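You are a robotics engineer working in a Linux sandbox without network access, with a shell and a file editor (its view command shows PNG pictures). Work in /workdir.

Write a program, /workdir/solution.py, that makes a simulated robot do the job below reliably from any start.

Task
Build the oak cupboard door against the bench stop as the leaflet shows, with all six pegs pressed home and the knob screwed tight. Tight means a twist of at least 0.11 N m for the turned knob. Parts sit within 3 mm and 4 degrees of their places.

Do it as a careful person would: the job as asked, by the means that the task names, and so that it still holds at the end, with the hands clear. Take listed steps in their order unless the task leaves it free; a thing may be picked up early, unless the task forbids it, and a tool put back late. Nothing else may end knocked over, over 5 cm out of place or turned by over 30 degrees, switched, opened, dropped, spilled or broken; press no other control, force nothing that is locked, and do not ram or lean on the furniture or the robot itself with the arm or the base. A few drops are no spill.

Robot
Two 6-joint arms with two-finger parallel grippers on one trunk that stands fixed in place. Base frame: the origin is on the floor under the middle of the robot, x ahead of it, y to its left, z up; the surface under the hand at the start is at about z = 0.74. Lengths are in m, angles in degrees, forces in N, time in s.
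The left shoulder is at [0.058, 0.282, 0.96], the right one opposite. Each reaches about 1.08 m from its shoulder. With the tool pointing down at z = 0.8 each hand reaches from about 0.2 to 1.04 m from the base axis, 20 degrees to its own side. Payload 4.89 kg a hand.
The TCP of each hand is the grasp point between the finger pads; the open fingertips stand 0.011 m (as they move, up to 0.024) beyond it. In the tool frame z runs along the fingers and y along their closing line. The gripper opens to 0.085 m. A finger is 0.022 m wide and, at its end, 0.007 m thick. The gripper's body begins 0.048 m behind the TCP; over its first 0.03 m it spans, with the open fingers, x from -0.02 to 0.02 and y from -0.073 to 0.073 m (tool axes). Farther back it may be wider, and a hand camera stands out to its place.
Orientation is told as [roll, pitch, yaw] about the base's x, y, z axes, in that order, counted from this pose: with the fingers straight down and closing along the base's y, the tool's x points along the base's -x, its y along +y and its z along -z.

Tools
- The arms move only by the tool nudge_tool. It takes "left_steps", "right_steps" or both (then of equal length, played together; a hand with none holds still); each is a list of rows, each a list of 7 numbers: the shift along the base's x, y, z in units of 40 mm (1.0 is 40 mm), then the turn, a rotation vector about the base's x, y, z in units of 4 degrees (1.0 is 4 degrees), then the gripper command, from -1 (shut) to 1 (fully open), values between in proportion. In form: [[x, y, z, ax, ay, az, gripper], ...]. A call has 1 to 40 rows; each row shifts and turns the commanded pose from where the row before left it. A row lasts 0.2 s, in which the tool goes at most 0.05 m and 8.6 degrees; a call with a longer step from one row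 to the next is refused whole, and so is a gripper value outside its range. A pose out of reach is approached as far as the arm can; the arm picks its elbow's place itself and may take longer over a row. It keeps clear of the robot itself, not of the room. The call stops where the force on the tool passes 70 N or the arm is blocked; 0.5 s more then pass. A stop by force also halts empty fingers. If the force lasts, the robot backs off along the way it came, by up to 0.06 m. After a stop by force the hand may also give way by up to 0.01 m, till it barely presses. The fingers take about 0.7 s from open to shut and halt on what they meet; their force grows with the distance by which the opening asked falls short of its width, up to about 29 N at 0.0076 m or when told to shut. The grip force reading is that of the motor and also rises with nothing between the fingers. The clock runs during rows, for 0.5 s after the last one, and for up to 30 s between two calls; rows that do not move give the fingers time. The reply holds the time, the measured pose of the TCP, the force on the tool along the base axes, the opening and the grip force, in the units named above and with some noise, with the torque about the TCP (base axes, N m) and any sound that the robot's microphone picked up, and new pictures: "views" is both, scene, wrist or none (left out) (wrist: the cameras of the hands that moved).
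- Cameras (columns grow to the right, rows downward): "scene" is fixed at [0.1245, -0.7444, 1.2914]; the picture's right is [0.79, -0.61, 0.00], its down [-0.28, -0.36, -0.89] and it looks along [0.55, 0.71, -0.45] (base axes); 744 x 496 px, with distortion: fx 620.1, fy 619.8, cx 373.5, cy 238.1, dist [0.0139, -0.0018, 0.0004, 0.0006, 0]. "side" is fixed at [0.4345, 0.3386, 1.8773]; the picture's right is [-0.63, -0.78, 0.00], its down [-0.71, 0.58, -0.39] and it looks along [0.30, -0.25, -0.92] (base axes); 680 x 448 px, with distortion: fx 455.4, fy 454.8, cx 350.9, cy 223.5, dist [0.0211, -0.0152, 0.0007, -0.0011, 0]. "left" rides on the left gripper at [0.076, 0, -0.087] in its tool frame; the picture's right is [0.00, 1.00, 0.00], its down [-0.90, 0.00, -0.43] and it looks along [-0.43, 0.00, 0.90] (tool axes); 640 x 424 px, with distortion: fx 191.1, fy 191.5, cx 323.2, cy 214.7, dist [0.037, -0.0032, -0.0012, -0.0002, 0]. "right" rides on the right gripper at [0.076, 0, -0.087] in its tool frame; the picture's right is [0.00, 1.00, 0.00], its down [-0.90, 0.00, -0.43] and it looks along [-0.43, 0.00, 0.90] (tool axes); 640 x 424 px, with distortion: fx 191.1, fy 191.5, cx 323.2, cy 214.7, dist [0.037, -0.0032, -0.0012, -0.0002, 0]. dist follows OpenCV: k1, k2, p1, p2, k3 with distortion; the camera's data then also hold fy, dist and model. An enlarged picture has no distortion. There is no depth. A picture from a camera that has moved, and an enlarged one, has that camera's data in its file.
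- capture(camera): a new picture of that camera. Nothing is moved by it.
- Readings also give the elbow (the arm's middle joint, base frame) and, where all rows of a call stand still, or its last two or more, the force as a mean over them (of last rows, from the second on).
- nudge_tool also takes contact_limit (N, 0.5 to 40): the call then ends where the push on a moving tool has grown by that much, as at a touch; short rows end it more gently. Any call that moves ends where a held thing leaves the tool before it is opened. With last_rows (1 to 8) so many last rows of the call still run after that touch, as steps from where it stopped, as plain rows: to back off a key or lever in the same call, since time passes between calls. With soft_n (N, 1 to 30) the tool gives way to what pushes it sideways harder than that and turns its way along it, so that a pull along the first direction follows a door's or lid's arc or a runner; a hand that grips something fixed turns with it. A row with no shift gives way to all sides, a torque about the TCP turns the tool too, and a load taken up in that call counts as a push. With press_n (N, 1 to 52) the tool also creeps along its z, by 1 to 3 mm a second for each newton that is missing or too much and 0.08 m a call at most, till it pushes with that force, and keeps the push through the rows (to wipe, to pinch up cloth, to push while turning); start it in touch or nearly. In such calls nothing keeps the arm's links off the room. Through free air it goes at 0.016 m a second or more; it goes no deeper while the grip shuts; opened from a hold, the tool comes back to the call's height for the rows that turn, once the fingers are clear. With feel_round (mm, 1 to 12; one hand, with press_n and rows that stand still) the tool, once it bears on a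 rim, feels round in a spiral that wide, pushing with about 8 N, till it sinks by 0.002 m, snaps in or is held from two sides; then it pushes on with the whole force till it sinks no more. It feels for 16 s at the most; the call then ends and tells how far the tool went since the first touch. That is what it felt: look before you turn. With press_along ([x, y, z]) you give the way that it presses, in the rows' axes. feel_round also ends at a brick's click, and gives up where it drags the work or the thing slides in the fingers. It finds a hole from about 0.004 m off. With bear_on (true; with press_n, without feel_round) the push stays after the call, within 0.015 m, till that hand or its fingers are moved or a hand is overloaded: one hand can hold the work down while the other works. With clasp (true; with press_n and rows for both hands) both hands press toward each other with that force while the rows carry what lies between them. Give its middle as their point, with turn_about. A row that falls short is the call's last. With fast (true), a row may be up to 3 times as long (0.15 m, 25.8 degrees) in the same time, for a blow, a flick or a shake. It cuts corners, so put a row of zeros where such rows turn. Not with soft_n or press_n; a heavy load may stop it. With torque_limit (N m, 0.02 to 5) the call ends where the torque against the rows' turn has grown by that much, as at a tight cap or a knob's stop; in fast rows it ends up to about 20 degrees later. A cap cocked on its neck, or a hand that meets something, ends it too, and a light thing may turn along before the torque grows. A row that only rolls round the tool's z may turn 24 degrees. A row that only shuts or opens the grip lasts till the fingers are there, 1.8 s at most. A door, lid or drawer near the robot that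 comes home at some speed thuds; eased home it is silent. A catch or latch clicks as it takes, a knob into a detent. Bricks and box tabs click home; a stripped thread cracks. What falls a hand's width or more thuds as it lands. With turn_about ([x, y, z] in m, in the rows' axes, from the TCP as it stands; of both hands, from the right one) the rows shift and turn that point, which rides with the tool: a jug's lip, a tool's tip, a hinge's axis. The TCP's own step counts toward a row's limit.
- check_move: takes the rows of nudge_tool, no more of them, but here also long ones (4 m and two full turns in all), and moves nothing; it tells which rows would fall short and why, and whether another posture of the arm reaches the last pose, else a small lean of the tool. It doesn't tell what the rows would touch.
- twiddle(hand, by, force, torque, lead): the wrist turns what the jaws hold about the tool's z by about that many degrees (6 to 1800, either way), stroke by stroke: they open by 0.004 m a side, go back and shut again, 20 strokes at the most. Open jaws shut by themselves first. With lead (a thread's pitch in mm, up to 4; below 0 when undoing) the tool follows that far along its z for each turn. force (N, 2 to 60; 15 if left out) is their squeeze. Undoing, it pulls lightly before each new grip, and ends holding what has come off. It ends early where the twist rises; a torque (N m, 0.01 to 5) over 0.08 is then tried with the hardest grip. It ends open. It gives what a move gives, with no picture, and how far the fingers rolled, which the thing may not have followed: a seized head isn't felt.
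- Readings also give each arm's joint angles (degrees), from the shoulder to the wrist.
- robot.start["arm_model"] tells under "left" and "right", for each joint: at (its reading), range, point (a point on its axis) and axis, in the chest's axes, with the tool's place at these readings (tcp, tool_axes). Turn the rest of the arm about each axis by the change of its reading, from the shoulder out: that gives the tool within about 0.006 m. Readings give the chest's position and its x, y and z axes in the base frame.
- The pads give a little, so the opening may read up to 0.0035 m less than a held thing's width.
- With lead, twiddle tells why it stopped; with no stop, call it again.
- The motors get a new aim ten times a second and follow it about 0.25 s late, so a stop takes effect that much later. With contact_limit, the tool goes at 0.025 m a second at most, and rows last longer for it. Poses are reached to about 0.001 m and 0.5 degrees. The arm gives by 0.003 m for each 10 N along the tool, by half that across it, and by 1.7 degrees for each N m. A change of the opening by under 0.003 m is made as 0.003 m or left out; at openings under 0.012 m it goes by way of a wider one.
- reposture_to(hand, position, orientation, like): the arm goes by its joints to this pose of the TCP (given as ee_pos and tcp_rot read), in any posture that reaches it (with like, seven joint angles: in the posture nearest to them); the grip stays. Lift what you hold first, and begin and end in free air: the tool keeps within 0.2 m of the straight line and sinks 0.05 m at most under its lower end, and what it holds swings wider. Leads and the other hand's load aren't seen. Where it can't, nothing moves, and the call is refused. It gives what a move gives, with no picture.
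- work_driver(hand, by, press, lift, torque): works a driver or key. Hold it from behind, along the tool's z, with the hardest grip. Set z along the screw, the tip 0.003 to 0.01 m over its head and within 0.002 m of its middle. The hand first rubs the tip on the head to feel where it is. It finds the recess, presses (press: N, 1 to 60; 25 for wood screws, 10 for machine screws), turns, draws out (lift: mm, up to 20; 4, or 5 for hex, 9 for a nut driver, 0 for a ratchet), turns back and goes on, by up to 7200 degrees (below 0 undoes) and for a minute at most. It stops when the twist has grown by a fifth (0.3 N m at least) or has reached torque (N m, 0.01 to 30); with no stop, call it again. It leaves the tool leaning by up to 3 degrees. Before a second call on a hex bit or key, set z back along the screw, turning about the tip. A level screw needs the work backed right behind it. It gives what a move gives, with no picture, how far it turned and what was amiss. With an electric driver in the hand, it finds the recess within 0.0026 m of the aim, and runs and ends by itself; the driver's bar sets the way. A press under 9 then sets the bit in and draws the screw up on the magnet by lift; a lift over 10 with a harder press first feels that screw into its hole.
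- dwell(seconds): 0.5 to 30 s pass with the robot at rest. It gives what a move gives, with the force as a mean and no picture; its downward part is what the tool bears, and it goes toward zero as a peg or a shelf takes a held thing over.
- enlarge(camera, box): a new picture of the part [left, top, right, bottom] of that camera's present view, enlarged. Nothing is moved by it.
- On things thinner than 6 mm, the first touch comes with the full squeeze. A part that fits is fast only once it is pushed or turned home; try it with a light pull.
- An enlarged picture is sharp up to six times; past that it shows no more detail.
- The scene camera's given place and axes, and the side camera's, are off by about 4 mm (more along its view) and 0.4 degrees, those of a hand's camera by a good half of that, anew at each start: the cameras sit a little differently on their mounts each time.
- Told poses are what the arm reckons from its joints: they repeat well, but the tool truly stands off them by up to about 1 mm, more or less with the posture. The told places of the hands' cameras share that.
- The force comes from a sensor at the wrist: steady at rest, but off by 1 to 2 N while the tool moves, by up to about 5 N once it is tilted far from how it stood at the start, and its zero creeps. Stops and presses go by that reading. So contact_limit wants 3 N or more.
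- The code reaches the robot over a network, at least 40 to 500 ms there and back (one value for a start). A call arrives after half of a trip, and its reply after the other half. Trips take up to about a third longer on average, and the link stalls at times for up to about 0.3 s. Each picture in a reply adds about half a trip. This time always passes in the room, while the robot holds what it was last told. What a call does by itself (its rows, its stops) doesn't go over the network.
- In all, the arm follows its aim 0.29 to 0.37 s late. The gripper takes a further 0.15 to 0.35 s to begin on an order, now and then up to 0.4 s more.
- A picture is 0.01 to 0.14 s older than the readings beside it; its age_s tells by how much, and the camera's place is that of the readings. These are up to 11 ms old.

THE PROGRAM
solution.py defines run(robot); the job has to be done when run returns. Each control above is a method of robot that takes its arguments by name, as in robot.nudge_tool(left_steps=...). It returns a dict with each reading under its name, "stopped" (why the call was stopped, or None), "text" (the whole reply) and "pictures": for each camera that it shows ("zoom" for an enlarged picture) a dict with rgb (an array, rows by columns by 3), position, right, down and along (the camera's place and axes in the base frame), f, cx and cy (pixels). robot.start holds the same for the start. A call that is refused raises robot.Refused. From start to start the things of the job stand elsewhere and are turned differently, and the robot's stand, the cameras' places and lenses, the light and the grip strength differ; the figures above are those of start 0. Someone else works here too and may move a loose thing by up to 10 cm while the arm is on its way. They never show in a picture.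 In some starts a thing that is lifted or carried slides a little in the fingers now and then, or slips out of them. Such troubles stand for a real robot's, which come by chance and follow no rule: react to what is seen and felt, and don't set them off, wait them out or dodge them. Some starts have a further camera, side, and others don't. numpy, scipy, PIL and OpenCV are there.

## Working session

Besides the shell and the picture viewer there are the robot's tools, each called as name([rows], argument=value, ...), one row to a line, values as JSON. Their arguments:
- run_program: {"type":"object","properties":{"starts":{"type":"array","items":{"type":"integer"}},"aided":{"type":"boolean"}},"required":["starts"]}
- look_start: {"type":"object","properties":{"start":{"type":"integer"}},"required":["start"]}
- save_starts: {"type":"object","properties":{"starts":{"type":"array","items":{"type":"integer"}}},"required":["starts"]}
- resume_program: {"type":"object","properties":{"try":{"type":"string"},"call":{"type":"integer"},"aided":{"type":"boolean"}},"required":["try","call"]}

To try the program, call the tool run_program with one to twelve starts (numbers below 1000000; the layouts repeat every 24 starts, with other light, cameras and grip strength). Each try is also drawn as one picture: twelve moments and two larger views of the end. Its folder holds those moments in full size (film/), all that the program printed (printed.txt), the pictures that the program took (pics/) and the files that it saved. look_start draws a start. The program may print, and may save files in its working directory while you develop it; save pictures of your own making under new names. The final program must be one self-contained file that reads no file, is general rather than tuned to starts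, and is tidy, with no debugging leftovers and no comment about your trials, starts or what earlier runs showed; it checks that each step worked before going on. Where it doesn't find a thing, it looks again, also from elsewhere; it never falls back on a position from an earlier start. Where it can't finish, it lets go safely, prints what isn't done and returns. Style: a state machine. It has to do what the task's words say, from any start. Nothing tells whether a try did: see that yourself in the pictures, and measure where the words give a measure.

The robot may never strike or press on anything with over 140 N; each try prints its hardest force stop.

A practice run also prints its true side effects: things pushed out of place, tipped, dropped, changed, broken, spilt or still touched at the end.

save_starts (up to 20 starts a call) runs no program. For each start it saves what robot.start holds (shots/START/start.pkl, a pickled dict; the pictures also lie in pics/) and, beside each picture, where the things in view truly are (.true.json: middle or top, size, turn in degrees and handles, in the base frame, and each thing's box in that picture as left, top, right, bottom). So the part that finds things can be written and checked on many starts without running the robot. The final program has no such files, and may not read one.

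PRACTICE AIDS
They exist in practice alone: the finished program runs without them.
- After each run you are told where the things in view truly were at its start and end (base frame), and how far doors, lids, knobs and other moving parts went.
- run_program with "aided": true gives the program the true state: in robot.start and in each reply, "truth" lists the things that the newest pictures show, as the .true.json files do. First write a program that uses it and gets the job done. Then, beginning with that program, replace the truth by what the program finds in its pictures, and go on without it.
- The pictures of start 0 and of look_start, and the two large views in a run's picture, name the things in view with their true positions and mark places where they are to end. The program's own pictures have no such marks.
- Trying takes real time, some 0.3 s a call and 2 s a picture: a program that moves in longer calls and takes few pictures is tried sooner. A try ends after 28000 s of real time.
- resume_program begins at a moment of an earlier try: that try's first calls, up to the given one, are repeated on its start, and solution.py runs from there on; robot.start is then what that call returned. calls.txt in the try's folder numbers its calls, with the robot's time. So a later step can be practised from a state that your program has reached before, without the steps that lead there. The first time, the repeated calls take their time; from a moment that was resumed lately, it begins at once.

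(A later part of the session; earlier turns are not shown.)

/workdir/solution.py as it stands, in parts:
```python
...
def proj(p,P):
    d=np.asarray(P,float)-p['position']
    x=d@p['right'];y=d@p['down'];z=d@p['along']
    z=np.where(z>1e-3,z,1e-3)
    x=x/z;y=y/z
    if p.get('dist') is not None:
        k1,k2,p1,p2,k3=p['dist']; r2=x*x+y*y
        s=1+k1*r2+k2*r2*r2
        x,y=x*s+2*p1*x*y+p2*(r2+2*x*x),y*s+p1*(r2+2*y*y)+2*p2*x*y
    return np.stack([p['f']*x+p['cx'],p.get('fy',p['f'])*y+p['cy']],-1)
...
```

View /tmp/a.jpg

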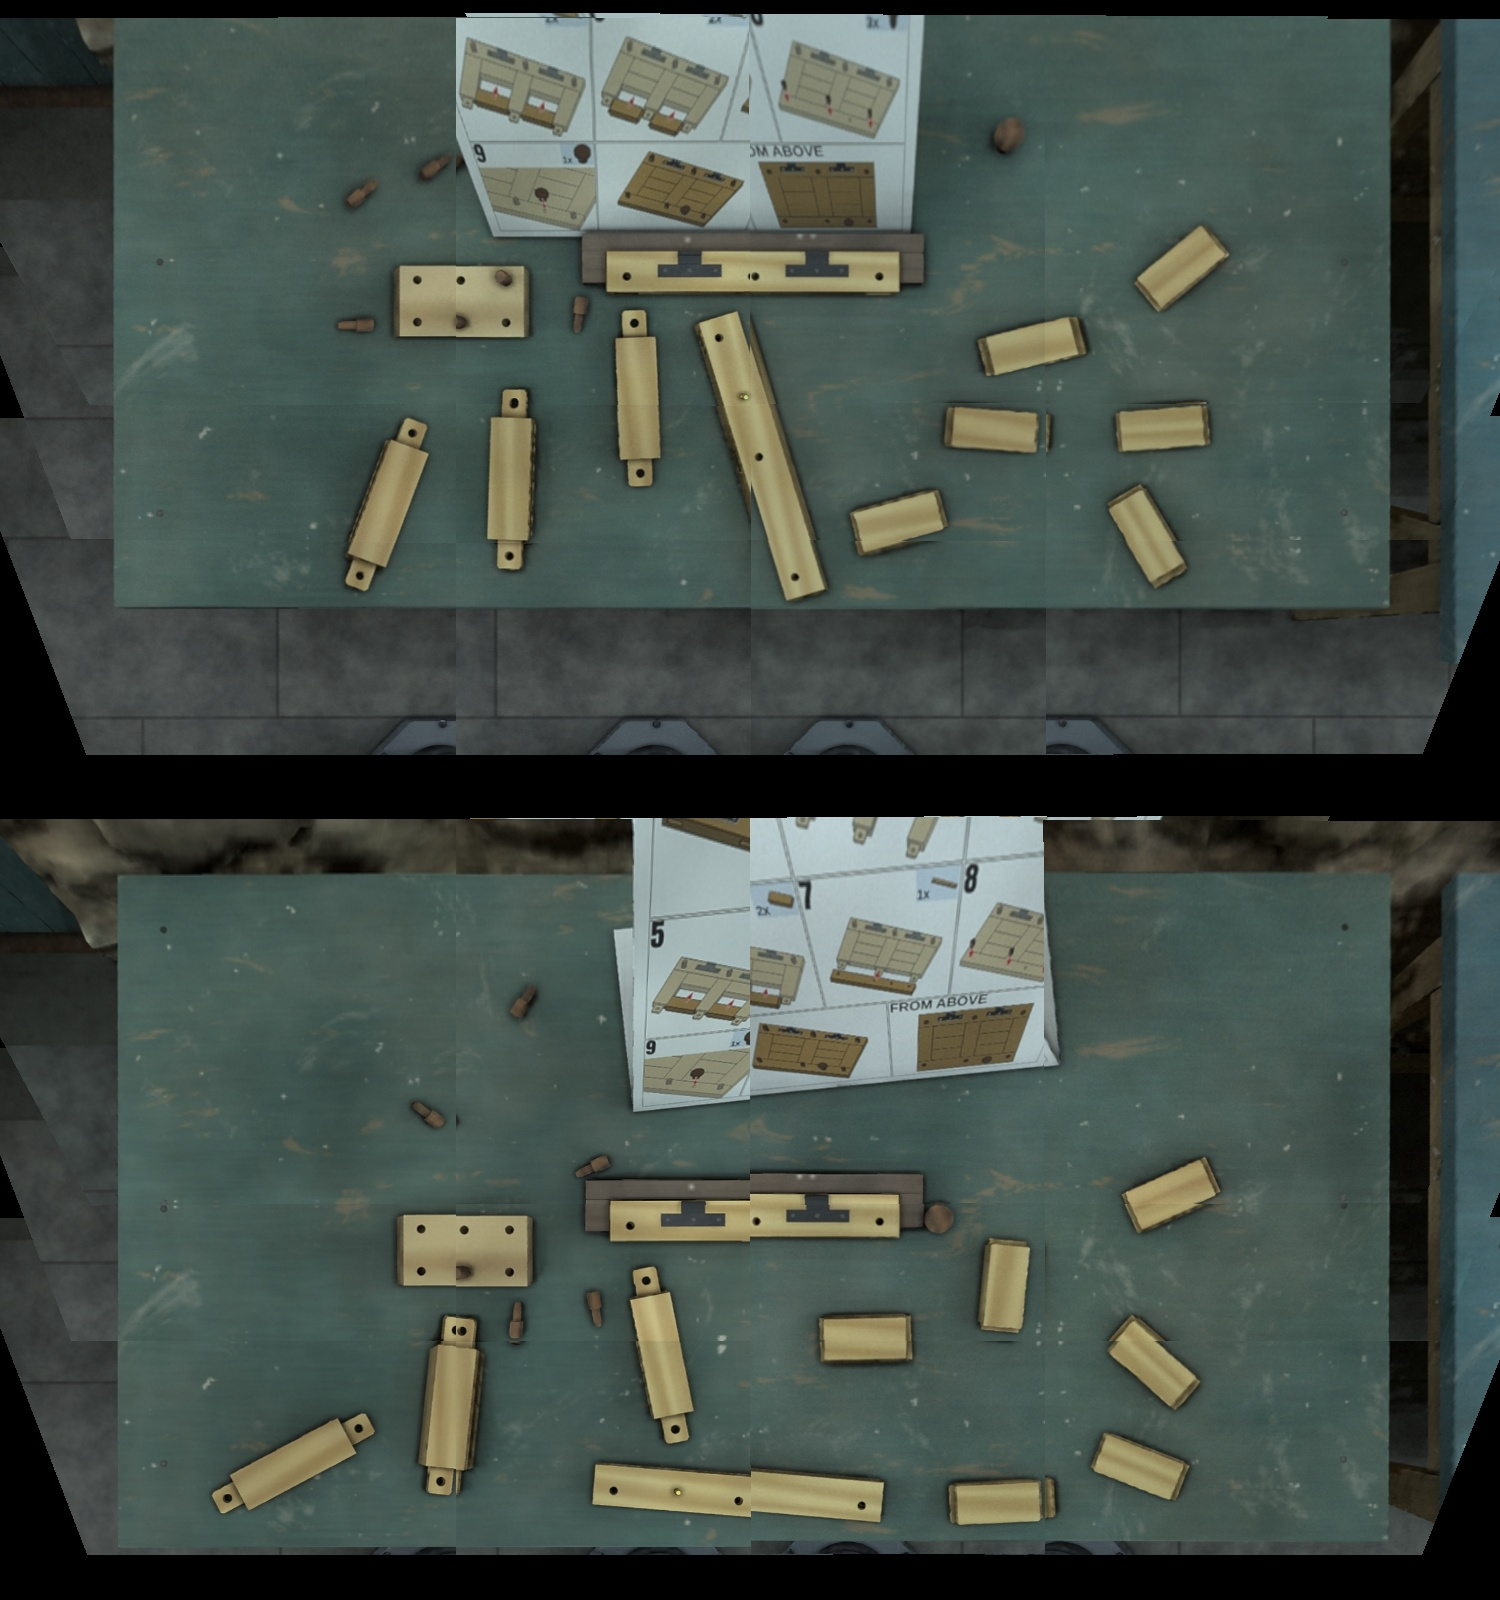

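```bash
cd /workdir/dev; cat > a_base.py <<'EOF'
"""Builds the oak cupboard door against the bench stop.

The hand cameras map the bench and measure every part; a state machine works
through the leaflet's steps and checks each one by sight and by touch.
Lengths are in metres, angles in degrees, forces in newtons.
"""
import itertools
import math

import cv2
import numpy as np
from scipy import ndimage, optimize
from scipy.spatial.transform import Rotation

# ------------------------------------------------------------------ the kit
BENCH = 0.74                # height of the bench top
THICK = 0.021               # thickness of stiles, rails and boards
TOP = BENCH + THICK
WIDTH = 0.040               # their common width
TENON_TOP = 0.014           # upper face of tenons and tongues, over the bench
PITCH = 0.125               # from rail to rail
HOLE_IN = 0.015             # from a joint's face to its peg hole
HOLE_R = 0.0042
STILE_LEN = 0.290
STUD_AT = -0.0625           # the knob's stud, along the closing stile
RAIL_BODY, RAIL_LEN, TENON_WIDE = 0.1212, 0.178, 0.024
BOARD_BODY, BOARD_LEN = 0.084, 0.094
RACK_LEN, RACK_WIDE = 0.125, 0.070
RACK_HOLES = [(u, v) for u in (-0.045, 0.0, 0.045) for v in (-0.021, 0.021)]
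PEG_LEN, HEAD_LEN, HEAD_R, SHANK_R = 0.036, 0.016, 0.0063, 0.0038
KNOB_R, KNOB_HIGH = 0.013, 0.025

UP = np.array([0.0, 0.0, 1.0])


# ------------------------------------------------------------------ geometry
def wrap(angle, period=360.0):
    return (angle + period / 2) % period - period / 2


def heading(yaw):
    return np.array([math.cos(math.radians(yaw)), math.sin(math.radians(yaw)), 0.0])


def turn(rotvec):
    return Rotation.from_rotvec(rotvec, degrees=True).as_matrix()


def frame(origin=(0, 0, 0), axes=None):
    pose = np.eye(4)
    pose[:3, 3] = origin
    if axes is not None:
        pose[:3, :3] = axes
    return pose


def flat(x, y, yaw, z=BENCH):
    """The frame of something that lies level."""
    return frame((x, y, z), turn((0, 0, yaw)))


def nudged(pose, change):
    """The pose shifted and turned in its own axes."""
    return pose @ frame(change[:3], turn(change[3:]))


def apply(pose, points):
    return np.asarray(points, float) @ pose[:3, :3].T + pose[:3, 3]


def inverse(pose):
    return frame(-pose[:3, :3].T @ pose[:3, 3], pose[:3, :3].T)


def yaw_of(pose):
    return math.degrees(math.atan2(pose[1, 0], pose[0, 0]))


def box(pose, u0, u1, v0, v1):
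    """A rectangle of the pose's own plane, seen from above."""
    return apply(pose, [(u0, v0, 0), (u1, v0, 0), (u1, v1, 0), (u0, v1, 0)])[:, :2]


EOF
cat > b_view.py <<'EOF'
# ------------------------------------------------------------------ pictures
class View:
    """A picture of a hand camera; its pose follows that camera's calibration."""

    def __init__(self, picture, hand):
        self.rgb = np.asarray(picture["rgb"], np.float32)
        self.f = float(picture["f"])
        self.centre = np.array([picture["cx"], picture["cy"]], float)
        axes = np.stack([picture["right"], picture["down"], picture["along"]], 1)
        self.told = frame(picture["position"], Rotation.from_matrix(axes).as_matrix())
        self.hand = hand
        self.red = cv2.GaussianBlur(self.rgb[..., 0], (0, 0), 0.8)

    @property
    def pose(self):
        return nudged(self.told, self.hand.mount)

    @property
    def eye(self):
        return self.pose[:3, 3]

    def project(self, points, pose=None):
        local = apply(inverse(self.pose if pose is None else pose), points)
        return self.f * local[..., :2] / np.maximum(local[..., 2:], 1e-3) + self.centre

    def rays(self, pixels):
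        xy = (np.asarray(pixels, float) - self.centre) / self.f
        return np.concatenate([xy, np.ones_like(xy[..., :1])], -1) @ self.pose[:3, :3].T

    def on_plane(self, pixels, z):
        rays, eye = self.rays(pixels), self.eye
        return eye + rays * (z - eye[2]) / rays[..., 2:]

    def shows(self, pixels, margin=2):
        rows, columns = self.red.shape
        return ((pixels[..., 0] > margin) & (pixels[..., 0] < columns - 1 - margin)
                & (pixels[..., 1] > margin) & (pixels[..., 1] < rows - 1 - margin))


def sample(image, pixels):
    pixels = pixels.astype(np.float32)
    return cv2.remap(image, pixels[..., 0], pixels[..., 1], cv2.INTER_LINEAR,
                     borderMode=cv2.BORDER_REPLICATE)


class Outline:
    """Points on a part's edges, each with the way from its bright face to the dark."""

    def __init__(self, points=(), normals=(), names=()):
        self.points = np.array(points, float).reshape(-1, 3)
        self.normals = np.array(normals, float).reshape(-1, 3)
        self.names = np.array(names, str)

    def __add__(self, other):
        return Outline(np.vstack([self.points, other.points]),
                       np.vstack([self.normals, other.normals]),
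                       np.concatenate([self.names, other.names]))

    def where(self, keep):
        return Outline(self.points[keep], self.normals[keep], self.names[keep])

    def only(self, *names):
        return self.where(np.isin(self.names, names))


def edge(name, start, end, z, step=0.003):
    """A straight edge; the bright face lies to its left."""
    start, end = np.array([*start, z]), np.array([*end, z])
    length = np.linalg.norm(end - start)
    count = max(4, int(length / step))
    points = np.linspace(start, end, count + 2)[1:-1]
    return Outline(points, [np.cross((end - start) / length, UP)] * count, [name] * count)


def hole(name, u, v, z):
    ways = np.array([heading(a) for a in range(0, 360, 18)])
    return Outline(np.array([u, v, z]) + HOLE_R * ways, -ways, [name] * len(ways))


def long_sides(length, width=WIDTH, z=THICK, step=0.003):
    u, v = length / 2, width / 2
    return edge("right", (-u, -v), (u, -v), z, step) + edge("left", (u, v), (-u, v), z, step)


def ends(length, width=WIDTH, z=THICK):
    u, v = length / 2, width / 2
    return edge("front", (u, -v), (u, v), z, 0.0015) + edge("back", (-u, v), (-u, -v), z, 0.0015)


def stile_outline():
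    """A stile's mortises open to its right side."""
    outline = long_sides(STILE_LEN, step=0.005) + ends(STILE_LEN)
    for k in (-1, 0, 1):
        outline += hole(f"hole{k}", k * PITCH, HOLE_IN - WIDTH / 2, THICK)
    return outline


def rail_outline():
    outline = long_sides(RAIL_BODY) + ends(RAIL_LEN, TENON_WIDE - 0.005, TENON_TOP)
    for k in (-1, 1):
        outline += hole(f"hole{k}", k * (RAIL_BODY / 2 + HOLE_IN), 0, TENON_TOP)
    return outline


def rack_outline():
    return long_sides(RACK_LEN, RACK_WIDE) + ends(RACK_LEN, RACK_WIDE)


OUTLINES = {
    "stile": stile_outline(),
    "rail": rail_outline(),
    "board": long_sides(BOARD_BODY - 0.004, WIDTH - 0.001, THICK - 0.0005, 0.002)
    + ends(BOARD_LEN, WIDTH - 0.006, TENON_TOP),
    "rack": rack_outline(),
}


def find_edges(view, outline, pose, reach):
    """For each outline point, the nearby pixel where the brightness drops most."""
    points = apply(pose, outline.points)
    normals = outline.normals @ pose[:3, :3].T
    along = np.cross(outline.normals, UP) @ pose[:3, :3].T
    at = view.project(points)
    tangent = view.project(points + 1e-4 * along) - at
    tangent /= np.linalg.norm(tangent, axis=1, keepdims=True) + 1e-9
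    across = tangent[:, ::-1] * (1, -1)
    stretch = np.sum((view.project(points + 1e-4 * normals) - at) * across, 1) / 1e-4
    across *= np.sign(stretch)[:, None]
    stretch = np.abs(stretch) + 1e-6
    span = np.maximum(reach * stretch, 2.5)
    steps = np.arange(-math.ceil(min(span.max(), 80)) - 2, math.ceil(min(span.max(), 80)) + 2.1, 0.5)
    line = at[:, None] + steps[None, :, None] * across[:, None]
    profile = sum(sample(view.red, line + k * tangent[:, None]) for k in (-1, 0, 1)) / 3
    drop = -ndimage.gaussian_filter1d(profile, 1.5, axis=1, order=1)
    near = np.abs(steps)[None] / span[:, None]
    score = drop * np.where(near <= 1, 1 - 0.35 * near ** 2, 0) * view.shows(line)
    best = np.clip(score.argmax(1), 1, len(steps) - 2)
    index = np.arange(len(best))
    before, peak, after = (drop[index, best + k] for k in (-1, 0, 1))
    bend = np.minimum(before - 2 * peak + after, -1e-6)
    offset = steps[best] + 0.5 * np.clip(0.5 * (before - after) / bend, -1, 1)
    inner = profile[index, np.maximum(best - 6, 0)]
    shown = view.shows(at, 4)
    good = shown & (peak >= np.maximum(before, after)) & (peak > 0.8 + 0.012 * inner)
    return dict(view=view, outline=outline, good=good, shown=shown, across=across,
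                stretch=stretch, pixel=at + offset[:, None] * across)


def misfit(found, pose, camera=None):
    """How far each outline point lies from its edge in the picture, in metres."""
    at = found["view"].project(apply(pose, found["outline"].points), camera)
    return np.sum((at - found["pixel"]) * found["across"], 1) / found["stretch"]


def robust_solve(residuals, spread, scale, start=None):
    """Least squares that ignores outliers; a spread of 0 keeps that unknown fixed."""
    spread = np.asarray(spread, float)
    free = np.flatnonzero(spread)
    x = np.zeros(len(spread)) if start is None else np.array(start, float)
    for _ in range(6):
        r = residuals(x)
        jacobian = np.zeros((len(r), len(free)))
        for column, k in enumerate(free):
            probe = x.copy()
            probe[k] += 1e-3 * spread[k]
            jacobian[:, column] = (residuals(probe) - r) / 1e-3
        weight = 1 / (1 + (r / scale) ** 2) ** 2 / max(scale, 5e-4) ** 2
        normal = jacobian.T @ (jacobian * weight[:, None]) + np.eye(len(free))
        slope = jacobian.T @ (r * weight) + x[free] / spread[free]
        x[free] -= np.linalg.solve(normal, slope) * spread[free]
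    return x


LEVEL = (0.01, 0.01, 0, 0, 0, 10)


def fit(views, outline, pose, reach=0.005, spread=LEVEL):
    """Moves the outline onto the pictures' edges; gives its pose and the share that matches."""
    change = np.zeros(6)
    for limit in (reach, reach, max(reach / 2, 0.0015), 0.0015, 0.001):
        found = [find_edges(view, outline, nudged(pose, change), limit) for view in views]
        if sum(f["good"].sum() for f in found) < 10:
            return pose, Match(found, pose)
        change = robust_solve(
            lambda x: np.concatenate([misfit(f, nudged(pose, x))[f["good"]] for f in found]),
            spread, limit / 2, change)
    pose = nudged(pose, change)
    return pose, Match(found, pose)


class Match:
    """Which of an outline's points were found where the fitted pose puts them."""

    def __init__(self, found, pose):
        self.names = np.concatenate([f["outline"].names for f in found])
        self.shown = np.concatenate([f["shown"] for f in found])
        self.hit = np.concatenate([
            f["good"] & (np.abs(misfit(f, pose)) < np.maximum(6e-4, 1 / f["stretch"]))
            for f in found])

    def share(self, *names):
        chosen = self.shown & (np.isin(self.names, names) if names else True)
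        return float(self.hit[chosen].mean()) if chosen.sum() >= 4 else 0.0


EOF
cat > c_arm.py <<'EOF'
# ------------------------------------------------------------------ the arms
FINGERS_DOWN = np.diag([-1.0, 1.0, -1.0])
CAMERA_ON_TOOL = frame((0.076, 0, -0.087), Rotation.from_matrix(
    [[0, -0.9026, -0.4305], [1, 0, 0], [0, -0.4305, 0.9026]]).as_matrix())
LENS_F, LENS_CENTRE, PICTURE = 191.1, np.array([323.2, 214.7]), np.array([640, 424])
FULL_GAP = 0.085


class Trouble(Exception):
    """A step did not go as it should; the state machine decides what follows."""


class Aim:
    """A tool pose with level jaws. The yaw is not wrapped, so that it tells the wrist's
    way round; a positive tilt points the fingers away from the camera's side."""

    def __init__(self, point, yaw=0.0, tilt=0.0):
        self.point, self.yaw, self.tilt = np.array(point, float), float(yaw), float(tilt)

    @property
    def axes(self):
        return turn((0, 0, self.yaw)) @ turn((0, -self.tilt, 0)) @ FINGERS_DOWN

    @property
    def pose(self):
        return frame(self.point, self.axes)

    def moved(self, shift):
        return Aim(self.point + shift, self.yaw, self.tilt)

    def at_height(self, z):
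        return Aim((*self.point[:2], z), self.yaw, self.tilt)

    def towards(self, other, share):
        return Aim(self.point + share * (other.point - self.point),
                   self.yaw + share * (other.yaw - self.yaw),
                   self.tilt + share * (other.tilt - self.tilt))

    @staticmethod
    def placing(local, point, yaw=0.0, tilt=0.0):
        """The aim that brings a point of the tool frame to a point of the room."""
        return Aim(np.asarray(point) - Aim((0, 0, 0), yaw, tilt).axes @ local, yaw, tilt)

    @staticmethod
    def camera_at(point, yaw=0.0, tilt=0.0):
        return Aim.placing(CAMERA_ON_TOOL[:3, 3], point, yaw, tilt)


class Hand:
    """One arm with its gripper and camera."""

    def __init__(self, robot, readings, name):
        self.robot, self.readings, self.name = robot, readings, name
        self.side = 1 if name == "left" else -1
        self.base = np.array(readings["chest position"]) + (0.06, 0.42 * self.side, 0)
        self.mount = np.zeros(6)
        self.opening = FULL_GAP

    def read(self, what):
        return self.readings[f"{self.name}_{what}"]

    @property
    def pose(self):
        axes = Rotation.from_euler("xyz", self.read("tcp_rot"), degrees=True).as_matrix()
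        return frame(self.read("ee_pos"), axes @ FINGERS_DOWN)

    @property
    def aim(self):
        pose, joints = self.pose, self.read("joint angles")
        yaw = math.degrees(math.atan2(-pose[0, 1], pose[1, 1]))
        rough = self.side * (joints[6] - joints[0])
        tilt = math.degrees(math.atan2(pose[:3, 2] @ heading(yaw), -pose[2, 2]))
        return Aim(pose[:3, 3], rough + wrap(yaw - rough), tilt)

    @property
    def gap(self):
        return self.read("finger_gap")

    @property
    def force(self):
        return np.array(self.read("wrist_force"))

    def slack(self, aim):
        """How much room the arm has left at this aim, in metres; below 0 it cannot get there."""
        axes = aim.axes
        wrist = aim.point - 0.242 * axes[:, 2] - self.base
        radius = math.hypot(*wrist[:2])
        if radius < 0.25:
            return -1.0
        swing = math.degrees(math.atan2(wrist[1], wrist[0]) + self.side * math.asin(0.134 / radius))
        out, lateral = heading(swing), heading(swing + 90)
        link = np.cross(axes[:, 2], lateral)
        if np.linalg.norm(link) < 0.4:
            return -1.0
        link /= np.linalg.norm(link)
        roll = math.degrees(math.atan2(axes[:, 0] @ np.cross(axes[:, 2], link), -axes[:, 0] @ link))
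        roll = aim.yaw - swing + wrap(roll - aim.yaw + swing)
        stretch = math.hypot((wrist - 0.1 * link) @ out, (wrist - 0.1 * link)[2])
        return min(0.808 - stretch, stretch - 0.24, (167 - abs(roll)) * 0.002)

    def reaches(self, *aims):
        return all(self.slack(aim) >= 0 for aim in aims)

    def take(self, reply):
        self.readings.update({k: v for k, v in reply.items() if k != "pictures"})
        return reply

    def rows(self, path, speed, still, count=None):
        """Rows from the present pose through the aims, eased at both ends."""
        aims = [self.aim, *path]
        costs = [max(np.linalg.norm(b.point - a.point) / (0.2 * speed),
                     math.hypot(b.yaw - a.yaw, b.tilt - a.tilt) / 8.0, 1e-6)
                 for a, b in zip(aims, aims[1:])]
        grip = 2 * self.opening / FULL_GAP - 1
        rows, last = [], self.pose
        for a, b, cost in zip(aims, aims[1:], costs):
            steps = count or math.ceil(cost + (0.99 if cost > 2 else 0))
            sizes = np.ones(steps)
            if steps > 3:
                sizes[[0, -1]] = 0.5
            for share in np.cumsum(sizes) / sizes.sum():
                pose = a.towards(b, share).pose
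                spin = Rotation.from_matrix(pose[:3, :3] @ last[:3, :3].T).as_rotvec(degrees=True)
                rows.append([*((pose[:3, 3] - last[:3, 3]) / 0.04).tolist(), *(spin / 4).tolist(), grip])
                last = pose
        return rows + [[0.0] * 6 + [grip]] * still

    def play(self, rows, **options):
        for first in range(0, len(rows), 40):
            reply = self.take(self.robot.nudge_tool(
                **{f"{self.name}_steps": rows[first:first + 40]}, views="none", **options))
            if reply["stopped"]:
                return reply["stopped"]
        return None

    def move(self, *path, speed=0.22, still=1, **options):
        """Goes through the aims; gives the reason if the move was stopped."""
        return self.play(self.rows(path, speed, still), **options)

    def settle(self, aim, within=0.0003):
        """Takes out what is left of a move's error."""
        for _ in range(3):
            now = self.aim
            if np.linalg.norm(now.point - aim.point) < within and abs(now.yaw - aim.yaw) < 0.2:
                return
            self.move(aim, speed=0.05)

    def set_gap(self, gap):
        self.opening = min(max(gap, 0.0), FULL_GAP)
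        return self.play(self.rows([], 1, 1))

    def look(self, points, least_zoom=1.0):
        """An enlarged picture that just holds the points."""
        camera = nudged(self.pose @ CAMERA_ON_TOOL, self.mount)
        local = apply(inverse(camera), np.reshape(points, (-1, 3)))
        pixels = LENS_F * local[:, :2] / np.maximum(local[:, 2:], 0.01) + LENS_CENTRE
        pixels = np.clip(pixels, 0, PICTURE)
        low, high = pixels.min(0), pixels.max(0)
        size = PICTURE * np.clip(((high - low) / PICTURE).max(), 1 / 6, 1 / least_zoom)
        corner = np.clip((low + high - size) / 2, 0, PICTURE - size)
        return self.enlarge([*corner, *(corner + size)])

    def enlarge(self, frame_box):
        reply = self.robot.enlarge(camera=self.name, box=[int(round(v)) for v in frame_box])
        return View(reply["pictures"]["zoom"], self)


EOF
cat > devlog.py <<'EOF'

# ---- dev only
import pickle as _pk, time as _tm
class _Logged:
    def __init__(s, robot):
        s._r = robot; s.start = robot.start; s.Refused = robot.Refused; s.n = 0; s.log = []; s.f = open('trace.txt', 'w')
    def __getattr__(s, name):
        fn = getattr(s._r, name)
        def call(**kw):
            t = _tm.time(); r = fn(**kw); s.n += 1
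            o = {k: v for k, v in kw.items() if not k.endswith('_steps') and k != 'views'}
            line = f'#{s.n} {name} {o}'
            for h in ('left', 'right'):
                if h + '_steps' in kw or kw.get('hand') == h:
                    if h + '_steps' in kw:
                        a = np.array(kw[h + '_steps']); line += f' {h[0].upper()} n{len(a)} d{np.round(a[:, :3].sum(0) * 40, 1).tolist()} g{a[-1, 6]:.2f}'
                    line += f" -> {r[h + '_ee_pos']} {r[h + '_tcp_rot']} F{r[h + '_wrist_force']} T{r[h + '_ft_torque']} gap {r[h + '_finger_gap']} gf {r[h + '_gripper_force']}"
            if 'time' in r: line += f" t={r['time']}"
            if r.get('stopped'): line += f" STOP {r['stopped']}"
            extra = [l for l in r['text'].split('\n') if not l.startswith(('time', 'left_', 'right_', 'chest', 'left joints', 'right joints')) and 'times; it has' not in l]
            if extra: line += ' || ' + ' / '.join(extra)
            s.f.write(line + f' ({_tm.time() - t:.1f}s)\n'); s.f.flush()
            s.log.append((s.n, name, kw, {k: v for k, v in r.items() if k != 'pictures'}))
            return r
        return call
_run = run
_print = print
def run(robot):
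    global print
    L = _Logged(robot)
    def print(*a):
        L.f.write('>> ' + ' '.join(str(x) for x in a) + '\n'); L.f.flush()
    try:
        _run(L)
    finally:
        _pk.dump(L.log, open('log.pkl', 'wb'))
EOF
cat > e3.py <<'EOF'
def run(robot):
    rd=dict(robot.start); L=Hand(robot,rd,'left'); R=Hand(robot,rd,'right')
    x0,yc=0.809,0.049
    import pickle
    for h,o in((L,R),(R,L)):
        o.move(Aim((0.55,0.45*o.side,1.0)))
        V=[]
        for X,Y,H,yaw,tilt in [(-0.08,0.05,0.16,0,0),(-0.1,0.05,0.30,0,0),(-0.05,-0.05,0.16,80,0),(-0.05,0.05,0.16,-80,0),(-0.06,0.12*h.side,0.14,0,0),(-0.06,-0.1*h.side,0.14,0,10),(-0.17,0.0,0.12,0,30),(-0.05,-0.05,0.26,80,0),(-0.05,0.05,0.26,-80,0)]:
            a=Aim.camera_at((x0+X,yc+Y,TOP+H),yaw,tilt)
            print('slack',h.slack(a))
            if h.slack(a)<0: continue
            h.move(a,still=2)
            v=h.look(apply(flat(x0+0.02,yc,-90),[(u,w,THICK) for u in(-0.155,0.155) for w in(-0.03,0.03)]),1.7)
            V.append((v.rgb.astype(np.uint8),v.f,v.centre,v.told,h.pose,h.read('joint angles')))
        pickle.dump(V,open(f'cal_{h.name}.pkl','wb'))
        # touch tests
        a=Aim((0.70,0.20 if h.side>0 else -0.07,0.80)) if h.side>0 else Aim((0.78,-0.25,0.8))
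        h.move(a)
        for g in (0.0,0.013,0.04,0.085):
            h.set_gap(g)
            h.move(a.at_height(0.772)); h.move(a.at_height(0.74),contact_limit=5,still=0); h.move(still=3); h.move(a.at_height(0.775))
        if h.side>0:
            for k in range(3): h.move(still=2)
            for d in (0.0003,0.0003,0.0003,-0.0003,-0.0003,0.001,-0.001):
                h.move(h.aim.moved((0,d,0)))
            for d in (0.2,0.2,-0.2,-0.2):
                b=h.aim; b.yaw+=d; h.move(b)
        h.move(a.at_height(0.9))
EOF
cat a_base.py b_view.py c_arm.py e3.py devlog.py > ../solution.py
```

```text
(no output)
```

run_program(starts=[0])

```text
start 0: the program ran to its end; ended at 186 s after 92 calls; force stops 0; side effects: none; picture: runs/006_start0/film.png
truly, at the start (base frame, m): closing stile middle [0.544, 0.102, 0.755], turned 91.0 degrees; end rail middle [0.676, 0.403, 0.75], turned -6.0 degrees; middle rail middle [0.686, 0.007, 0.75], turned -59.0 degrees; end rail middle [0.897, 0.421, 0.75], turned 10.0 degrees; tongued board middle [0.57, -0.21, 0.75], turned 174.0 degrees; tongued board middle [0.566, -0.334, 0.75], turned -141.0 degrees; tongued board middle [0.658, -0.135, 0.75], turned 87.0 degrees; tongued board middle [0.685, -0.285, 0.75], turned -110.0 degrees; tongued board middle [0.73, -0.157, 0.75], turned -87.0 degrees; tongued board middle [0.883, -0.37, 0.75], turned -29.0 degrees; joint peg middle [0.745, 0.424, 0.747], turned 65.0 degrees; joint peg middle [0.853, 0.239, 0.747], turned -71.0 degrees; joint peg middle [0.779, 0.295, 0.762], turned -90.0 degrees; joint peg middle [0.821, 0.385, 0.762], turned -90.0 degrees; joint peg middle [0.821, 0.34, 0.762], turned -90.0 degrees; joint peg middle [0.915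, 0.289, 0.747], turned 35.0 degrees
truly, at the end (base frame, m): closing stile middle [0.544, 0.102, 0.755], turned 91.0 degrees; end rail middle [0.676, 0.403, 0.75], turned -6.0 degrees; middle rail middle [0.686, 0.007, 0.75], turned -59.0 degrees; end rail middle [0.897, 0.421, 0.75], turned 10.0 degrees; tongued board middle [0.57, -0.21, 0.75], turned 174.0 degrees; tongued board middle [0.566, -0.334, 0.75], turned -141.0 degrees; tongued board middle [0.658, -0.135, 0.75], turned 87.0 degrees; tongued board middle [0.685, -0.285, 0.75], turned -110.0 degrees; tongued board middle [0.73, -0.157, 0.75], turned -87.0 degrees; tongued board middle [0.883, -0.37, 0.75], turned -29.0 degrees; joint peg middle [0.745, 0.424, 0.747], turned 65.0 degrees; joint peg middle [0.853, 0.239, 0.747], turned -71.0 degrees; joint peg middle [0.779, 0.295, 0.762], turned -90.0 degrees; joint peg middle [0.821, 0.385, 0.762], turned -90.0 degrees; joint peg middle [0.821, 0.34, 0.762], turned -90.0 degrees; joint peg middle [0.915, 0.289, 0.747], turned 35.0 degrees
```

```bash
cd /workdir; grep -v enlarge runs/006_start0/trace.txt | sed 's/nudge_tool //' | cut -c1-230 | sed -n '1,66p'; cd dev; cat > t3.py <<'EOF'
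import pickle,sys
exec(open('a_base.py').read()+open('b_view.py').read())
class H: mount=np.zeros(6)
for name in('left','right'):
    h=H(); h.mount=np.zeros(6)
    V=[]
    D=pickle.load(open(f'../runs/006_start0/cal_{name}.pkl','rb'))
    for rgb,f,c,told,tp,j in D:
        V.append(View(dict(rgb=rgb,f=f,cx=c[0],cy=c[1],right=told[:3,0],down=told[:3,1],along=told[:3,2],position=told[:3,3]),h))
    pose0=flat(0.829,0.049,-90); O=OUTLINES['stile']; x=np.zeros(12)
    for reach in (0.008,0.006,0.003,0.0015,0.001):
        F=[find_edges(v,O,nudged(pose0,x[6:]),reach) for v in V]
        res=lambda x:np.concatenate([misfit(f,nudged(pose0,x[6:]),nudged(f['view'].told,x[:6]))[f['good']] for f in F])
        x=robust_solve(res,[0.005]*3+[0.5]*3+[0.02,0.02,0.003,0,0,5],reach/2,x); h.mount=x[:6]
        print(name,np.round(x[:3]*1000,2),np.round(x[3:6],3),np.round(x[6:9]*1000,2),np.round(x[11],3),'rms',np.round(np.median(abs(res(x)))*1000,3))
    P=nudged(pose0,x[6:])
    for v,f in zip(V,F):
        p,m=fit([v],O,P,0.001)
        r=misfit(f,p)
        print('  view',np.round((p[:3,3]-P[:3,3])*1000,2),round(yaw_of(p)-yaw_of(P),2),'share',round(m.share(),2),{str(n):round(float(np.median(r[f['good']&(O.names==n)])*1000),2) for n in np.unique(O.names) if (f['good']&(O.names==n)).sum()>3})
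EOF
python3 t3.py
```

```text
#1 {} R n8 d[-94.4, -203.3, -85.8] g1.00 -> [0.5498, -0.4499, 0.9999] [0.0, 0.0, 0.0] F[0.5, 0.7, 0.1] T[-0.09, 0.08, -0.01] gap 0.0851 gf 0.2 t=2.6 (1.3s)
>> slack 0.09829397844950627
#2 {} L n11 d[215.2, -179.6, -185.5] g1.00 -> [0.8044, 0.0994, 0.8339] [0.0, 0.0, 0.1] F[0.8, 0.1, -0.4] T[-0.01, 0.12, 0.01] gap 0.0851 gf 0.1 t=6.0 (1.6s)
>> slack 0.07993641623612735
#4 {} L n7 d[-19.4, -0.4, 140.1] g1.00 -> [0.785, 0.0996, 0.9738] [0.0, 0.0, 0.1] F[0.8, -0.2, -0.8] T[0.04, 0.11, -0.01] gap 0.0851 gf 0.1 t=9.2 (1.4s)
>> slack 0.11764975181213888
#6 {} L n13 d[-12.8, -25.8, -139.8] g1.00 -> [0.7716, 0.0733, 0.8339] [0.3, 0.1, 79.9] F[0.1, -0.3, 0.1] T[0.03, 0.0, 0.01] gap 0.0851 gf 0.1 t=13.6 (1.9s)
>> slack 0.09469806391271718
#8 {} L n23 d[0.6, -49.1, 0.1] g1.00 -> [0.7728, 0.0236, 0.834] [-0.4, 0.1, -80.0] F[-0.4, -0.1, -0.1] T[0.03, -0.06, -0.01] gap 0.0851 gf 0.0 t=20.0 (2.5s)
>> slack 0.1073997958688716
#10 {} L n13 d[52.2, 145.4, -20.0] g1.00 -> [0.8243, 0.1686, 0.8141] [-0.1, -0.1, 0.0] F[-0.1, -0.2, -0.4] T[0.02, -0.03, 0.0] gap 0.0851 gf 0.0 t=24.5 (1.9s)
>> slack 0.03699590233226813
#12 {} L n9 d[14.7, -219.6, 14.4] g1.00 -> [0.8381, -0.0514, 0.8284] [0.1, -9.9, 0.1] F[0.5, 0.2, 0.1] T[-0.01, 0.09, 0.0] gap 0.0851 gf 0.1 t=28.1 (1.3s)
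>> slack 0.22973504651381016
#14 {} L n7 d[-89.8, 100.4, 15.3] g1.00 -> [0.7493, 0.0495, 0.8437] [-0.1, -30.0, 0.0] F[1.3, -2.1, 0.3] T[0.28, 0.21, 0.14] gap 0.0851 gf 0.1 t=31.6 (1.4s)
>> slack 0.09400877794398521
#16 {} L n14 d[22.9, 24.3, 90.3] g1.00 -> [0.7719, 0.074, 0.9339] [0.3, 0.1, 79.9] F[0.4, 0.1, -1.2] T[-0.01, 0.02, 0.0] gap 0.0851 gf 0.1 t=36.2 (2.1s)
>> slack 0.07179374355696622
#18 {} L n23 d[0.3, -49.8, 0.1] g1.00 -> [0.7723, 0.0238, 0.9335] [-0.2, 0.0, -79.7] F[0.5, -0.5, -0.6] T[0.08, 0.08, 0.02] gap 0.0851 gf 0.0 t=42.7 (2.8s)
#20 {} L n12 d[-72.3, 176.2, -133.5] g1.00 -> [0.7, 0.1996, 0.8008] [0.0, 0.1, -0.4] F[-0.6, 0.1, 0.1] T[-0.01, -0.1, 0.0] gap 0.0851 gf 0.0 t=46.9 (1.8s)
#21 {} L n1 d[0.0, 0.0, 0.0] g-1.00 -> [0.6999, 0.1994, 0.8007] [0.0, 0.1, -0.3] F[0.3, -0.3, 0.5] T[0.05, 0.03, 0.01] gap 0.0 gf 22.5 t=49.5 (1.2s)
#22 {} L n2 d[0.1, 0.6, -28.7] g-1.00 -> [0.6993, 0.1999, 0.7718] [0.4, -0.2, 0.2] F[0.0, -0.8, -0.8] T[0.13, -0.01, 0.01] gap 0.0 gf 22.8 t=51.1 (1.1s)
#23 {'contact_limit': 5} L n1 d[0.7, 0.1, -31.8] g-1.00 -> [0.7004, 0.2008, 0.7634] [0.0, 0.1, 0.2] F[0.2, -0.5, 0.9] T[0.06, -0.04, 0.01] gap 0.0 gf 22.2 t=52.9 STOP stopped in row 1 (left hand): the force on the tool changed by 
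#24 {} L n3 d[0.0, 0.0, 0.0] g-1.00 -> [0.7003, 0.2008, 0.7634] [0.0, 0.1, 0.2] F[-0.1, -0.6, 0.4] T[0.08, -0.03, 0.01] gap 0.0 gf 22.1 t=54.6 (1.0s)
#25 {} L n2 d[-0.3, -0.8, 11.6] g-1.00 -> [0.7004, 0.1992, 0.7752] [0.0, -0.1, -0.4] F[0.3, 0.4, -0.7] T[-0.04, 0.02, 0.0] gap 0.0 gf 22.2 t=56.3 (1.2s)
#26 {} L n1 d[0.0, 0.0, 0.0] g-0.69 -> [0.7004, 0.1992, 0.7752] [0.0, -0.1, -0.3] F[0.4, 0.3, -1.1] T[-0.04, 0.05, -0.01] gap 0.0129 gf 0.0 t=58.3 (1.0s)
#27 {} L n2 d[-0.4, 0.8, -3.2] g-0.69 -> [0.6994, 0.2, 0.7714] [-0.1, 0.0, 0.2] F[0.0, 0.1, -0.2] T[0.0, -0.02, 0.01] gap 0.0129 gf 0.0 t=59.8 (0.7s)
#28 {'contact_limit': 5} L n1 d[0.6, 0.0, -31.4] g-0.69 -> [0.6996, 0.1999, 0.7638] [0.0, 0.0, 0.2] F[0.5, 0.2, 1.5] T[0.02, 0.09, 0.01] gap 0.0129 gf 0.1 t=61.5 STOP stopped in row 1 (left hand): the force on the tool changed by 
#29 {} L n3 d[0.0, 0.0, 0.0] g-0.69 -> [0.6996, 0.1999, 0.7638] [0.0, 0.0, 0.2] F[0.4, 0.4, 0.5] T[-0.03, 0.06, 0.01] gap 0.0129 gf 0.1 t=63.3 (0.9s)
#30 {} L n2 d[0.4, 0.1, 11.2] g-0.69 -> [0.6998, 0.2003, 0.7751] [-0.1, -0.1, 0.2] F[-0.5, 0.1, -0.1] T[0.0, -0.08, -0.01] gap 0.0129 gf 0.0 t=64.9 (0.8s)
#31 {} L n1 d[0.0, 0.0, 0.0] g-0.06 -> [0.6998, 0.2003, 0.775] [-0.1, -0.1, 0.2] F[-0.7, -0.2, -0.3] T[0.04, -0.1, -0.02] gap 0.04 gf 0.1 t=66.8 (1.0s)
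#32 {} L n2 d[0.2, -0.3, -3.0] g-0.06 -> [0.7005, 0.1998, 0.772] [-0.1, -0.1, -0.4] F[0.6, -0.3, 0.1] T[0.05, 0.08, 0.01] gap 0.04 gf 0.1 t=68.3 (0.6s)
#33 {'contact_limit': 5} L n1 d[-0.5, 0.2, -32.0] g-0.06 -> [0.6998, 0.2003, 0.7619] [0.0, 0.0, -0.3] F[0.6, -0.5, 1.5] T[0.03, 0.04, 0.0] gap 0.04 gf 0.1 t=70.2 STOP stopped in row 1 (left hand): the force on the tool changed by 
#34 {} L n3 d[0.0, 0.0, 0.0] g-0.06 -> [0.6998, 0.2004, 0.7619] [0.0, -0.1, -0.3] F[0.4, -0.1, 0.4] T[0.01, 0.04, 0.01] gap 0.04 gf 0.0 t=71.9 (1.0s)
#35 {} L n2 d[0.2, -0.4, 13.1] g-0.06 -> [0.7009, 0.1998, 0.7749] [0.2, 0.2, 0.2] F[0.5, 0.2, -0.8] T[-0.03, 0.07, 0.0] gap 0.04 gf 0.1 t=73.5 (0.7s)
#36 {} L n1 d[0.0, 0.0, 0.0] g1.00 -> [0.7009, 0.1997, 0.7748] [0.3, 0.2, 0.2] F[0.3, -0.2, -0.8] T[0.03, 0.02, -0.01] gap 0.0851 gf 0.0 t=75.6 (0.9s)
#37 {} L n2 d[-0.9, 0.3, -2.8] g1.00 -> [0.6997, 0.2002, 0.7721] [-0.1, -0.2, 0.2] F[0.3, 0.3, 0.3] T[-0.03, 0.02, 0.0] gap 0.0851 gf 0.1 t=77.1 (0.9s)
#38 {'contact_limit': 5} L n1 d[0.3, -0.2, -32.1] g1.00 -> [0.6999, 0.2003, 0.7504] [0.0, -0.1, -0.3] F[0.5, 0.1, 1.1] T[-0.01, 0.04, -0.01] gap 0.0851 gf 0.2 t=79.5 STOP stopped in row 1 (left hand): the force on the tool changed
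#39 {} L n3 d[0.0, 0.0, 0.0] g1.00 -> [0.6998, 0.2003, 0.7505] [0.0, -0.1, -0.3] F[0.1, 0.3, 1.0] T[-0.05, -0.01, 0.01] gap 0.0851 gf 0.7 t=81.2 (0.8s)
#40 {} L n2 d[0.2, -0.3, 24.5] g1.00 -> [0.6998, 0.1998, 0.7748] [0.0, -0.1, 0.2] F[-0.3, 0.8, -0.6] T[-0.11, -0.06, -0.01] gap 0.0851 gf 0.1 t=82.7 (0.9s)
#41 {} L n2 d[0.0, 0.0, 0.0] g1.00 -> [0.6997, 0.1998, 0.7747] [0.0, -0.1, 0.2] F[-0.3, 0.8, -0.3] T[-0.11, -0.05, 0.0] gap 0.0851 gf 0.0 t=84.3 (0.7s)
#42 {} L n2 d[0.0, 0.0, 0.0] g1.00 -> [0.6997, 0.1998, 0.7747] [0.0, -0.1, 0.2] F[-0.8, 0.8, -0.7] T[-0.1, -0.12, -0.01] gap 0.0851 gf 0.1 t=85.8 (0.7s)
#43 {} L n2 d[0.0, 0.0, 0.0] g1.00 -> [0.6997, 0.1998, 0.7747] [0.0, -0.1, 0.2] F[-0.7, 0.5, -0.5] T[-0.06, -0.1, -0.01] gap 0.0851 gf 0.2 t=87.3 (0.7s)
#44 {} L n2 d[0.0, 0.3, 0.0] g1.00 -> [0.6997, 0.1998, 0.7747] [0.0, -0.1, 0.2] F[-0.6, 0.6, -0.5] T[-0.07, -0.1, -0.01] gap 0.0851 gf 0.1 t=88.9 (0.9s)
#45 {} L n2 d[0.0, 0.3, 0.0] g1.00 -> [0.6997, 0.1998, 0.7747] [0.0, -0.1, 0.2] F[-0.4, 0.7, -0.6] T[-0.09, -0.07, -0.01] gap 0.0851 gf 0.0 t=90.4 (0.7s)
#46 {} L n2 d[0.0, 0.3, 0.0] g1.00 -> [0.7003, 0.2005, 0.7744] [0.0, -0.1, 0.2] F[-0.7, -0.1, -0.3] T[0.02, -0.12, 0.0] gap 0.0851 gf 0.0 t=91.9 (0.6s)
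#47 {} L n2 d[0.0, -0.3, 0.0] g1.00 -> [0.7003, 0.2005, 0.7744] [0.0, -0.1, 0.2] F[-0.5, 0.0, -0.3] T[0.01, -0.08, 0.0] gap 0.0851 gf 0.0 t=93.4 (0.6s)
#48 {} L n2 d[0.0, -0.3, 0.0] g1.00 -> [0.6997, 0.1993, 0.7747] [0.0, -0.1, 0.2] F[-0.5, -0.1, 0.0] T[0.02, -0.09, 0.0] gap 0.0851 gf 0.1 t=94.9 (0.8s)
#49 {} L n2 d[0.0, 1.0, 0.0] g1.00 -> [0.6994, 0.2011, 0.7749] [0.0, -0.1, 0.2] F[0.0, -0.5, -0.6] T[0.08, -0.03, 0.0] gap 0.0851 gf 0.0 t=96.5 (0.6s)
#50 {} L n2 d[0.0, -1.0, 0.0] g1.00 -> [0.6998, 0.1994, 0.7747] [0.0, -0.1, 0.2] F[-0.1, 0.6, 0.1] T[-0.08, -0.02, 0.01] gap 0.0851 gf 0.1 t=98.1 (0.6s)
#51 {} L n2 d[0.0, 0.0, 0.0] g1.00 -> [0.6998, 0.1995, 0.7747] [0.0, -0.1, 0.2] F[-0.1, 0.6, 0.0] T[-0.09, -0.03, 0.01] gap 0.0851 gf 0.0 t=99.7 (0.7s)
#52 {} L n2 d[0.0, 0.0, 0.0] g1.00 -> [0.6998, 0.1994, 0.7747] [0.0, -0.1, 0.7] F[0.1, -0.1, 0.2] T[0.02, 0.01, 0.01] gap 0.0851 gf 0.1 t=101.2 (1.0s)
#53 {} L n2 d[0.0, 0.0, 0.0] g1.00 -> [0.6998, 0.1994, 0.7748] [0.0, -0.1, 0.2] F[0.6, 0.0, 0.1] T[0.01, 0.07, 0.01] gap 0.0851 gf 0.0 t=102.8 (0.7s)
#54 {} L n2 d[0.0, 0.0, 0.0] g1.00 -> [0.6998, 0.1994, 0.7748] [0.0, -0.1, 0.2] F[0.4, -0.4, -0.2] T[0.06, 0.05, 0.01] gap 0.0851 gf 0.1 t=104.4 (0.7s)
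#55 {} L n5 d[0.2, 0.6, 125.2] g1.00 -> [0.7001, 0.2001, 0.8996] [-0.1, 0.4, 0.2] F[-0.1, 0.1, 0.3] T[-0.01, -0.01, 0.0] gap 0.0851 gf 0.0 t=106.5 (0.9s)
#56 {} L n9 d[-150.1, 249.9, 100.4] g1.00 -> [0.5501, 0.4504, 1.0] [-0.1, -0.3, -0.4] F[1.0, -0.9, -0.5] T[0.14, 0.13, 0.0] gap 0.0851 gf 0.1 t=109.4 (1.5s)
>> slack 0.0015165704162691807
#57 {} R n18 d[254.9, 548.5, -165.9] g1.00 -> [0.8046, 0.0994, 0.8335] [0.0, 0.0, 0.0] F[0.0, -0.2, -0.2] T[0.05, -0.01, -0.01] gap 0.0851 gf 0.1 t=114.2 (1.9s)
>> slack -0.014432945565311162
>> slack 0.04282981896217852
#59 {} R n13 d[-32.4, -25.6, 0.5] g1.00 -> [0.773, 0.0735, 0.8336] [0.1, 0.0, 79.7] F[0.9, 0.8, 0.5] T[-0.1, 0.15, -0.01] gap 0.0851 gf 0.0 t=118.6 (1.7s)
>> slack 0.07016002771730434
#61 {} R n23 d[-0.8, -49.3, 0.4] g1.00 -> [0.773, 0.0237, 0.8339] [0.1, -0.1, -79.7] F[0.5, 0.9, 0.0] T[-0.13, 0.09, -0.02] gap 0.0851 gf 0.2 t=125.1 (2.5s)
>> slack 0.07152182809449414
#63 {} R n13 d[52.0, -94.7, -19.9] g1.00 -> [0.8247, -0.0715, 0.8131] [-0.2, 0.1, -0.1] F[0.0, 1.1, 0.1] T[-0.16, 0.02, -0.02] gap 0.0851 gf 0.0 t=129.6 (1.7s)
>> slack -0.019672198543222885
left [ 1.94  1.4  -7.02] [ 0.045 -0.01  -0.076] [-1.84  1.14 -0.81] -0.05 rms 0.151
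left [ 2.09  1.22 -6.87] [ 0.037 -0.033 -0.094] [-1.87  1.15 -1.  ] -0.029 rms 0.121
left [ 2.09  1.27 -6.86] [ 0.051 -0.032 -0.095] [-1.88  1.17 -0.99] -0.027 rms 0.109
left [ 2.1   1.3  -6.86] [ 0.064 -0.032 -0.097] [-1.91  1.15 -0.99] -0.023 rms 0.098
left [ 2.08  1.29 -6.82] [ 0.072 -0.028 -0.096] [-1.92  1.14 -1.03] -0.022 rms 0.094
  view [-0.05  0.08  0.  ] -0.0 share 0.85 {'back': -0.02, 'front': -0.01, 'hole-1': -0.06, 'hole0': -0.04, 'hole1': -0.06, 'left': 0.03, 'right': 0.04}
  view [ 0.1  -0.14  0.  ] 0.03 share 0.91 {'back': -0.02, 'front': 0.05, 'hole-1': -0.05, 'hole0': -0.14, 'hole1': -0.01, 'left': 0.07, 'right': 0.01}
  view [-0.07 -0.42  0.  ] -0.01 share 0.85 {'hole0': -0.04, 'left': 0.04, 'right': 0.02}
  view [ 0.05 -0.13  0.  ] -0.03 share 0.86 {'hole0': -0.09, 'left': 0.02, 'right': -0.02}
  view [0.05 0.02 0.  ] 0.02 share 0.86 {'back': 0.07, 'front': 0.23, 'hole-1': 0.01, 'hole0': -0.04, 'hole1': -0.02, 'left': 0.09, 'right': 0.03}
  view [-0.04  0.08  0.  ] -0.0 share 0.88 {'back': 0.05, 'front': 0.08, 'hole-1': -0.0, 'hole0': -0.06, 'hole1': -0.08, 'left': 0.06, 'right': 0.04}
  view [0.02 0.05 0.  ] -0.05 share 0.9 {'back': -0.23, 'front': -0.12, 'hole-1': -0.24, 'hole0': -0.19, 'hole1': -0.11, 'left': -0.07, 'right': -0.11}
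  view [ 0.03 -0.27  0.  ] 0.02 share 0.87 {'back': 0.53, 'front': 0.3, 'hole-1': -0.18, 'hole0': -0.35, 'hole1': -0.08, 'left': -0.03, 'right': -0.06}
  view [-0.12  0.04  0.  ] -0.05 share 0.84 {'back': 0.11, 'front': 0.36, 'hole-1': -0.09, 'hole0': -0.29, 'hole1': -0.34, 'left': -0.07, 'right': -0.09}
right [2.84 2.   1.8 ] [ 0.137 -0.165 -0.008] [-1.04 -0.17 -0.08] -0.017 rms 0.137
right [2.84 2.06 1.88] [ 0.15  -0.161 -0.011] [-1.03 -0.14 -0.09] -0.014 rms 0.095
right [2.88 2.11 1.9 ] [ 0.166 -0.172 -0.011] [-1.04 -0.13 -0.08] -0.017 rms 0.088
right [2.9  2.13 1.92] [ 0.177 -0.174 -0.012] [-1.03 -0.13 -0.1 ] -0.018 rms 0.084
right [2.95 2.11 1.98] [ 0.177 -0.183 -0.009] [-1.07 -0.14 -0.11] -0.022 rms 0.08
  view [ 0.04 -0.04  0.  ] 0.03 share 0.87 {'back': 0.02, 'front': 0.02, 'hole-1': 0.07, 'hole0': 0.04, 'hole1': 0.02, 'left': 0.07, 'right': -0.01}
  view [-0.08 -0.17  0.  ] -0.03 share 0.84 {'hole0': -0.03, 'left': 0.07, 'right': 0.04}
  view [-0.03 -0.09  0.  ] 0.02 share 0.84 {'hole0': 0.06, 'left': 0.03, 'right': 0.01}
  view [-0.04  0.04  0.  ] 0.01 share 0.87 {'front': -0.11, 'hole-1': -0.19, 'hole0': 0.05, 'hole1': 0.06, 'left': 0.09, 'right': 0.08}
  view [-0.02  0.09  0.  ] -0.02 share 0.92 {'back': -0.11, 'front': -0.12, 'hole-1': -0.07, 'hole0': -0.08, 'hole1': 0.03, 'left': -0.02, 'right': -0.03}
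  view [ 0.07 -0.21  0.  ] 0.0 share 0.88 {'back': 0.3, 'front': 0.38, 'hole-1': -0.27, 'hole0': -0.25, 'hole1': -0.05, 'left': -0.02, 'right': -0.02}
  view [ 0.02 -0.15  0.  ] -0.01 share 0.87 {'back': 0.31, 'front': 0.5, 'hole-1': -0.01, 'hole0': -0.28, 'hole1': -0.17, 'left': -0.0, 'right': -0.02}
```

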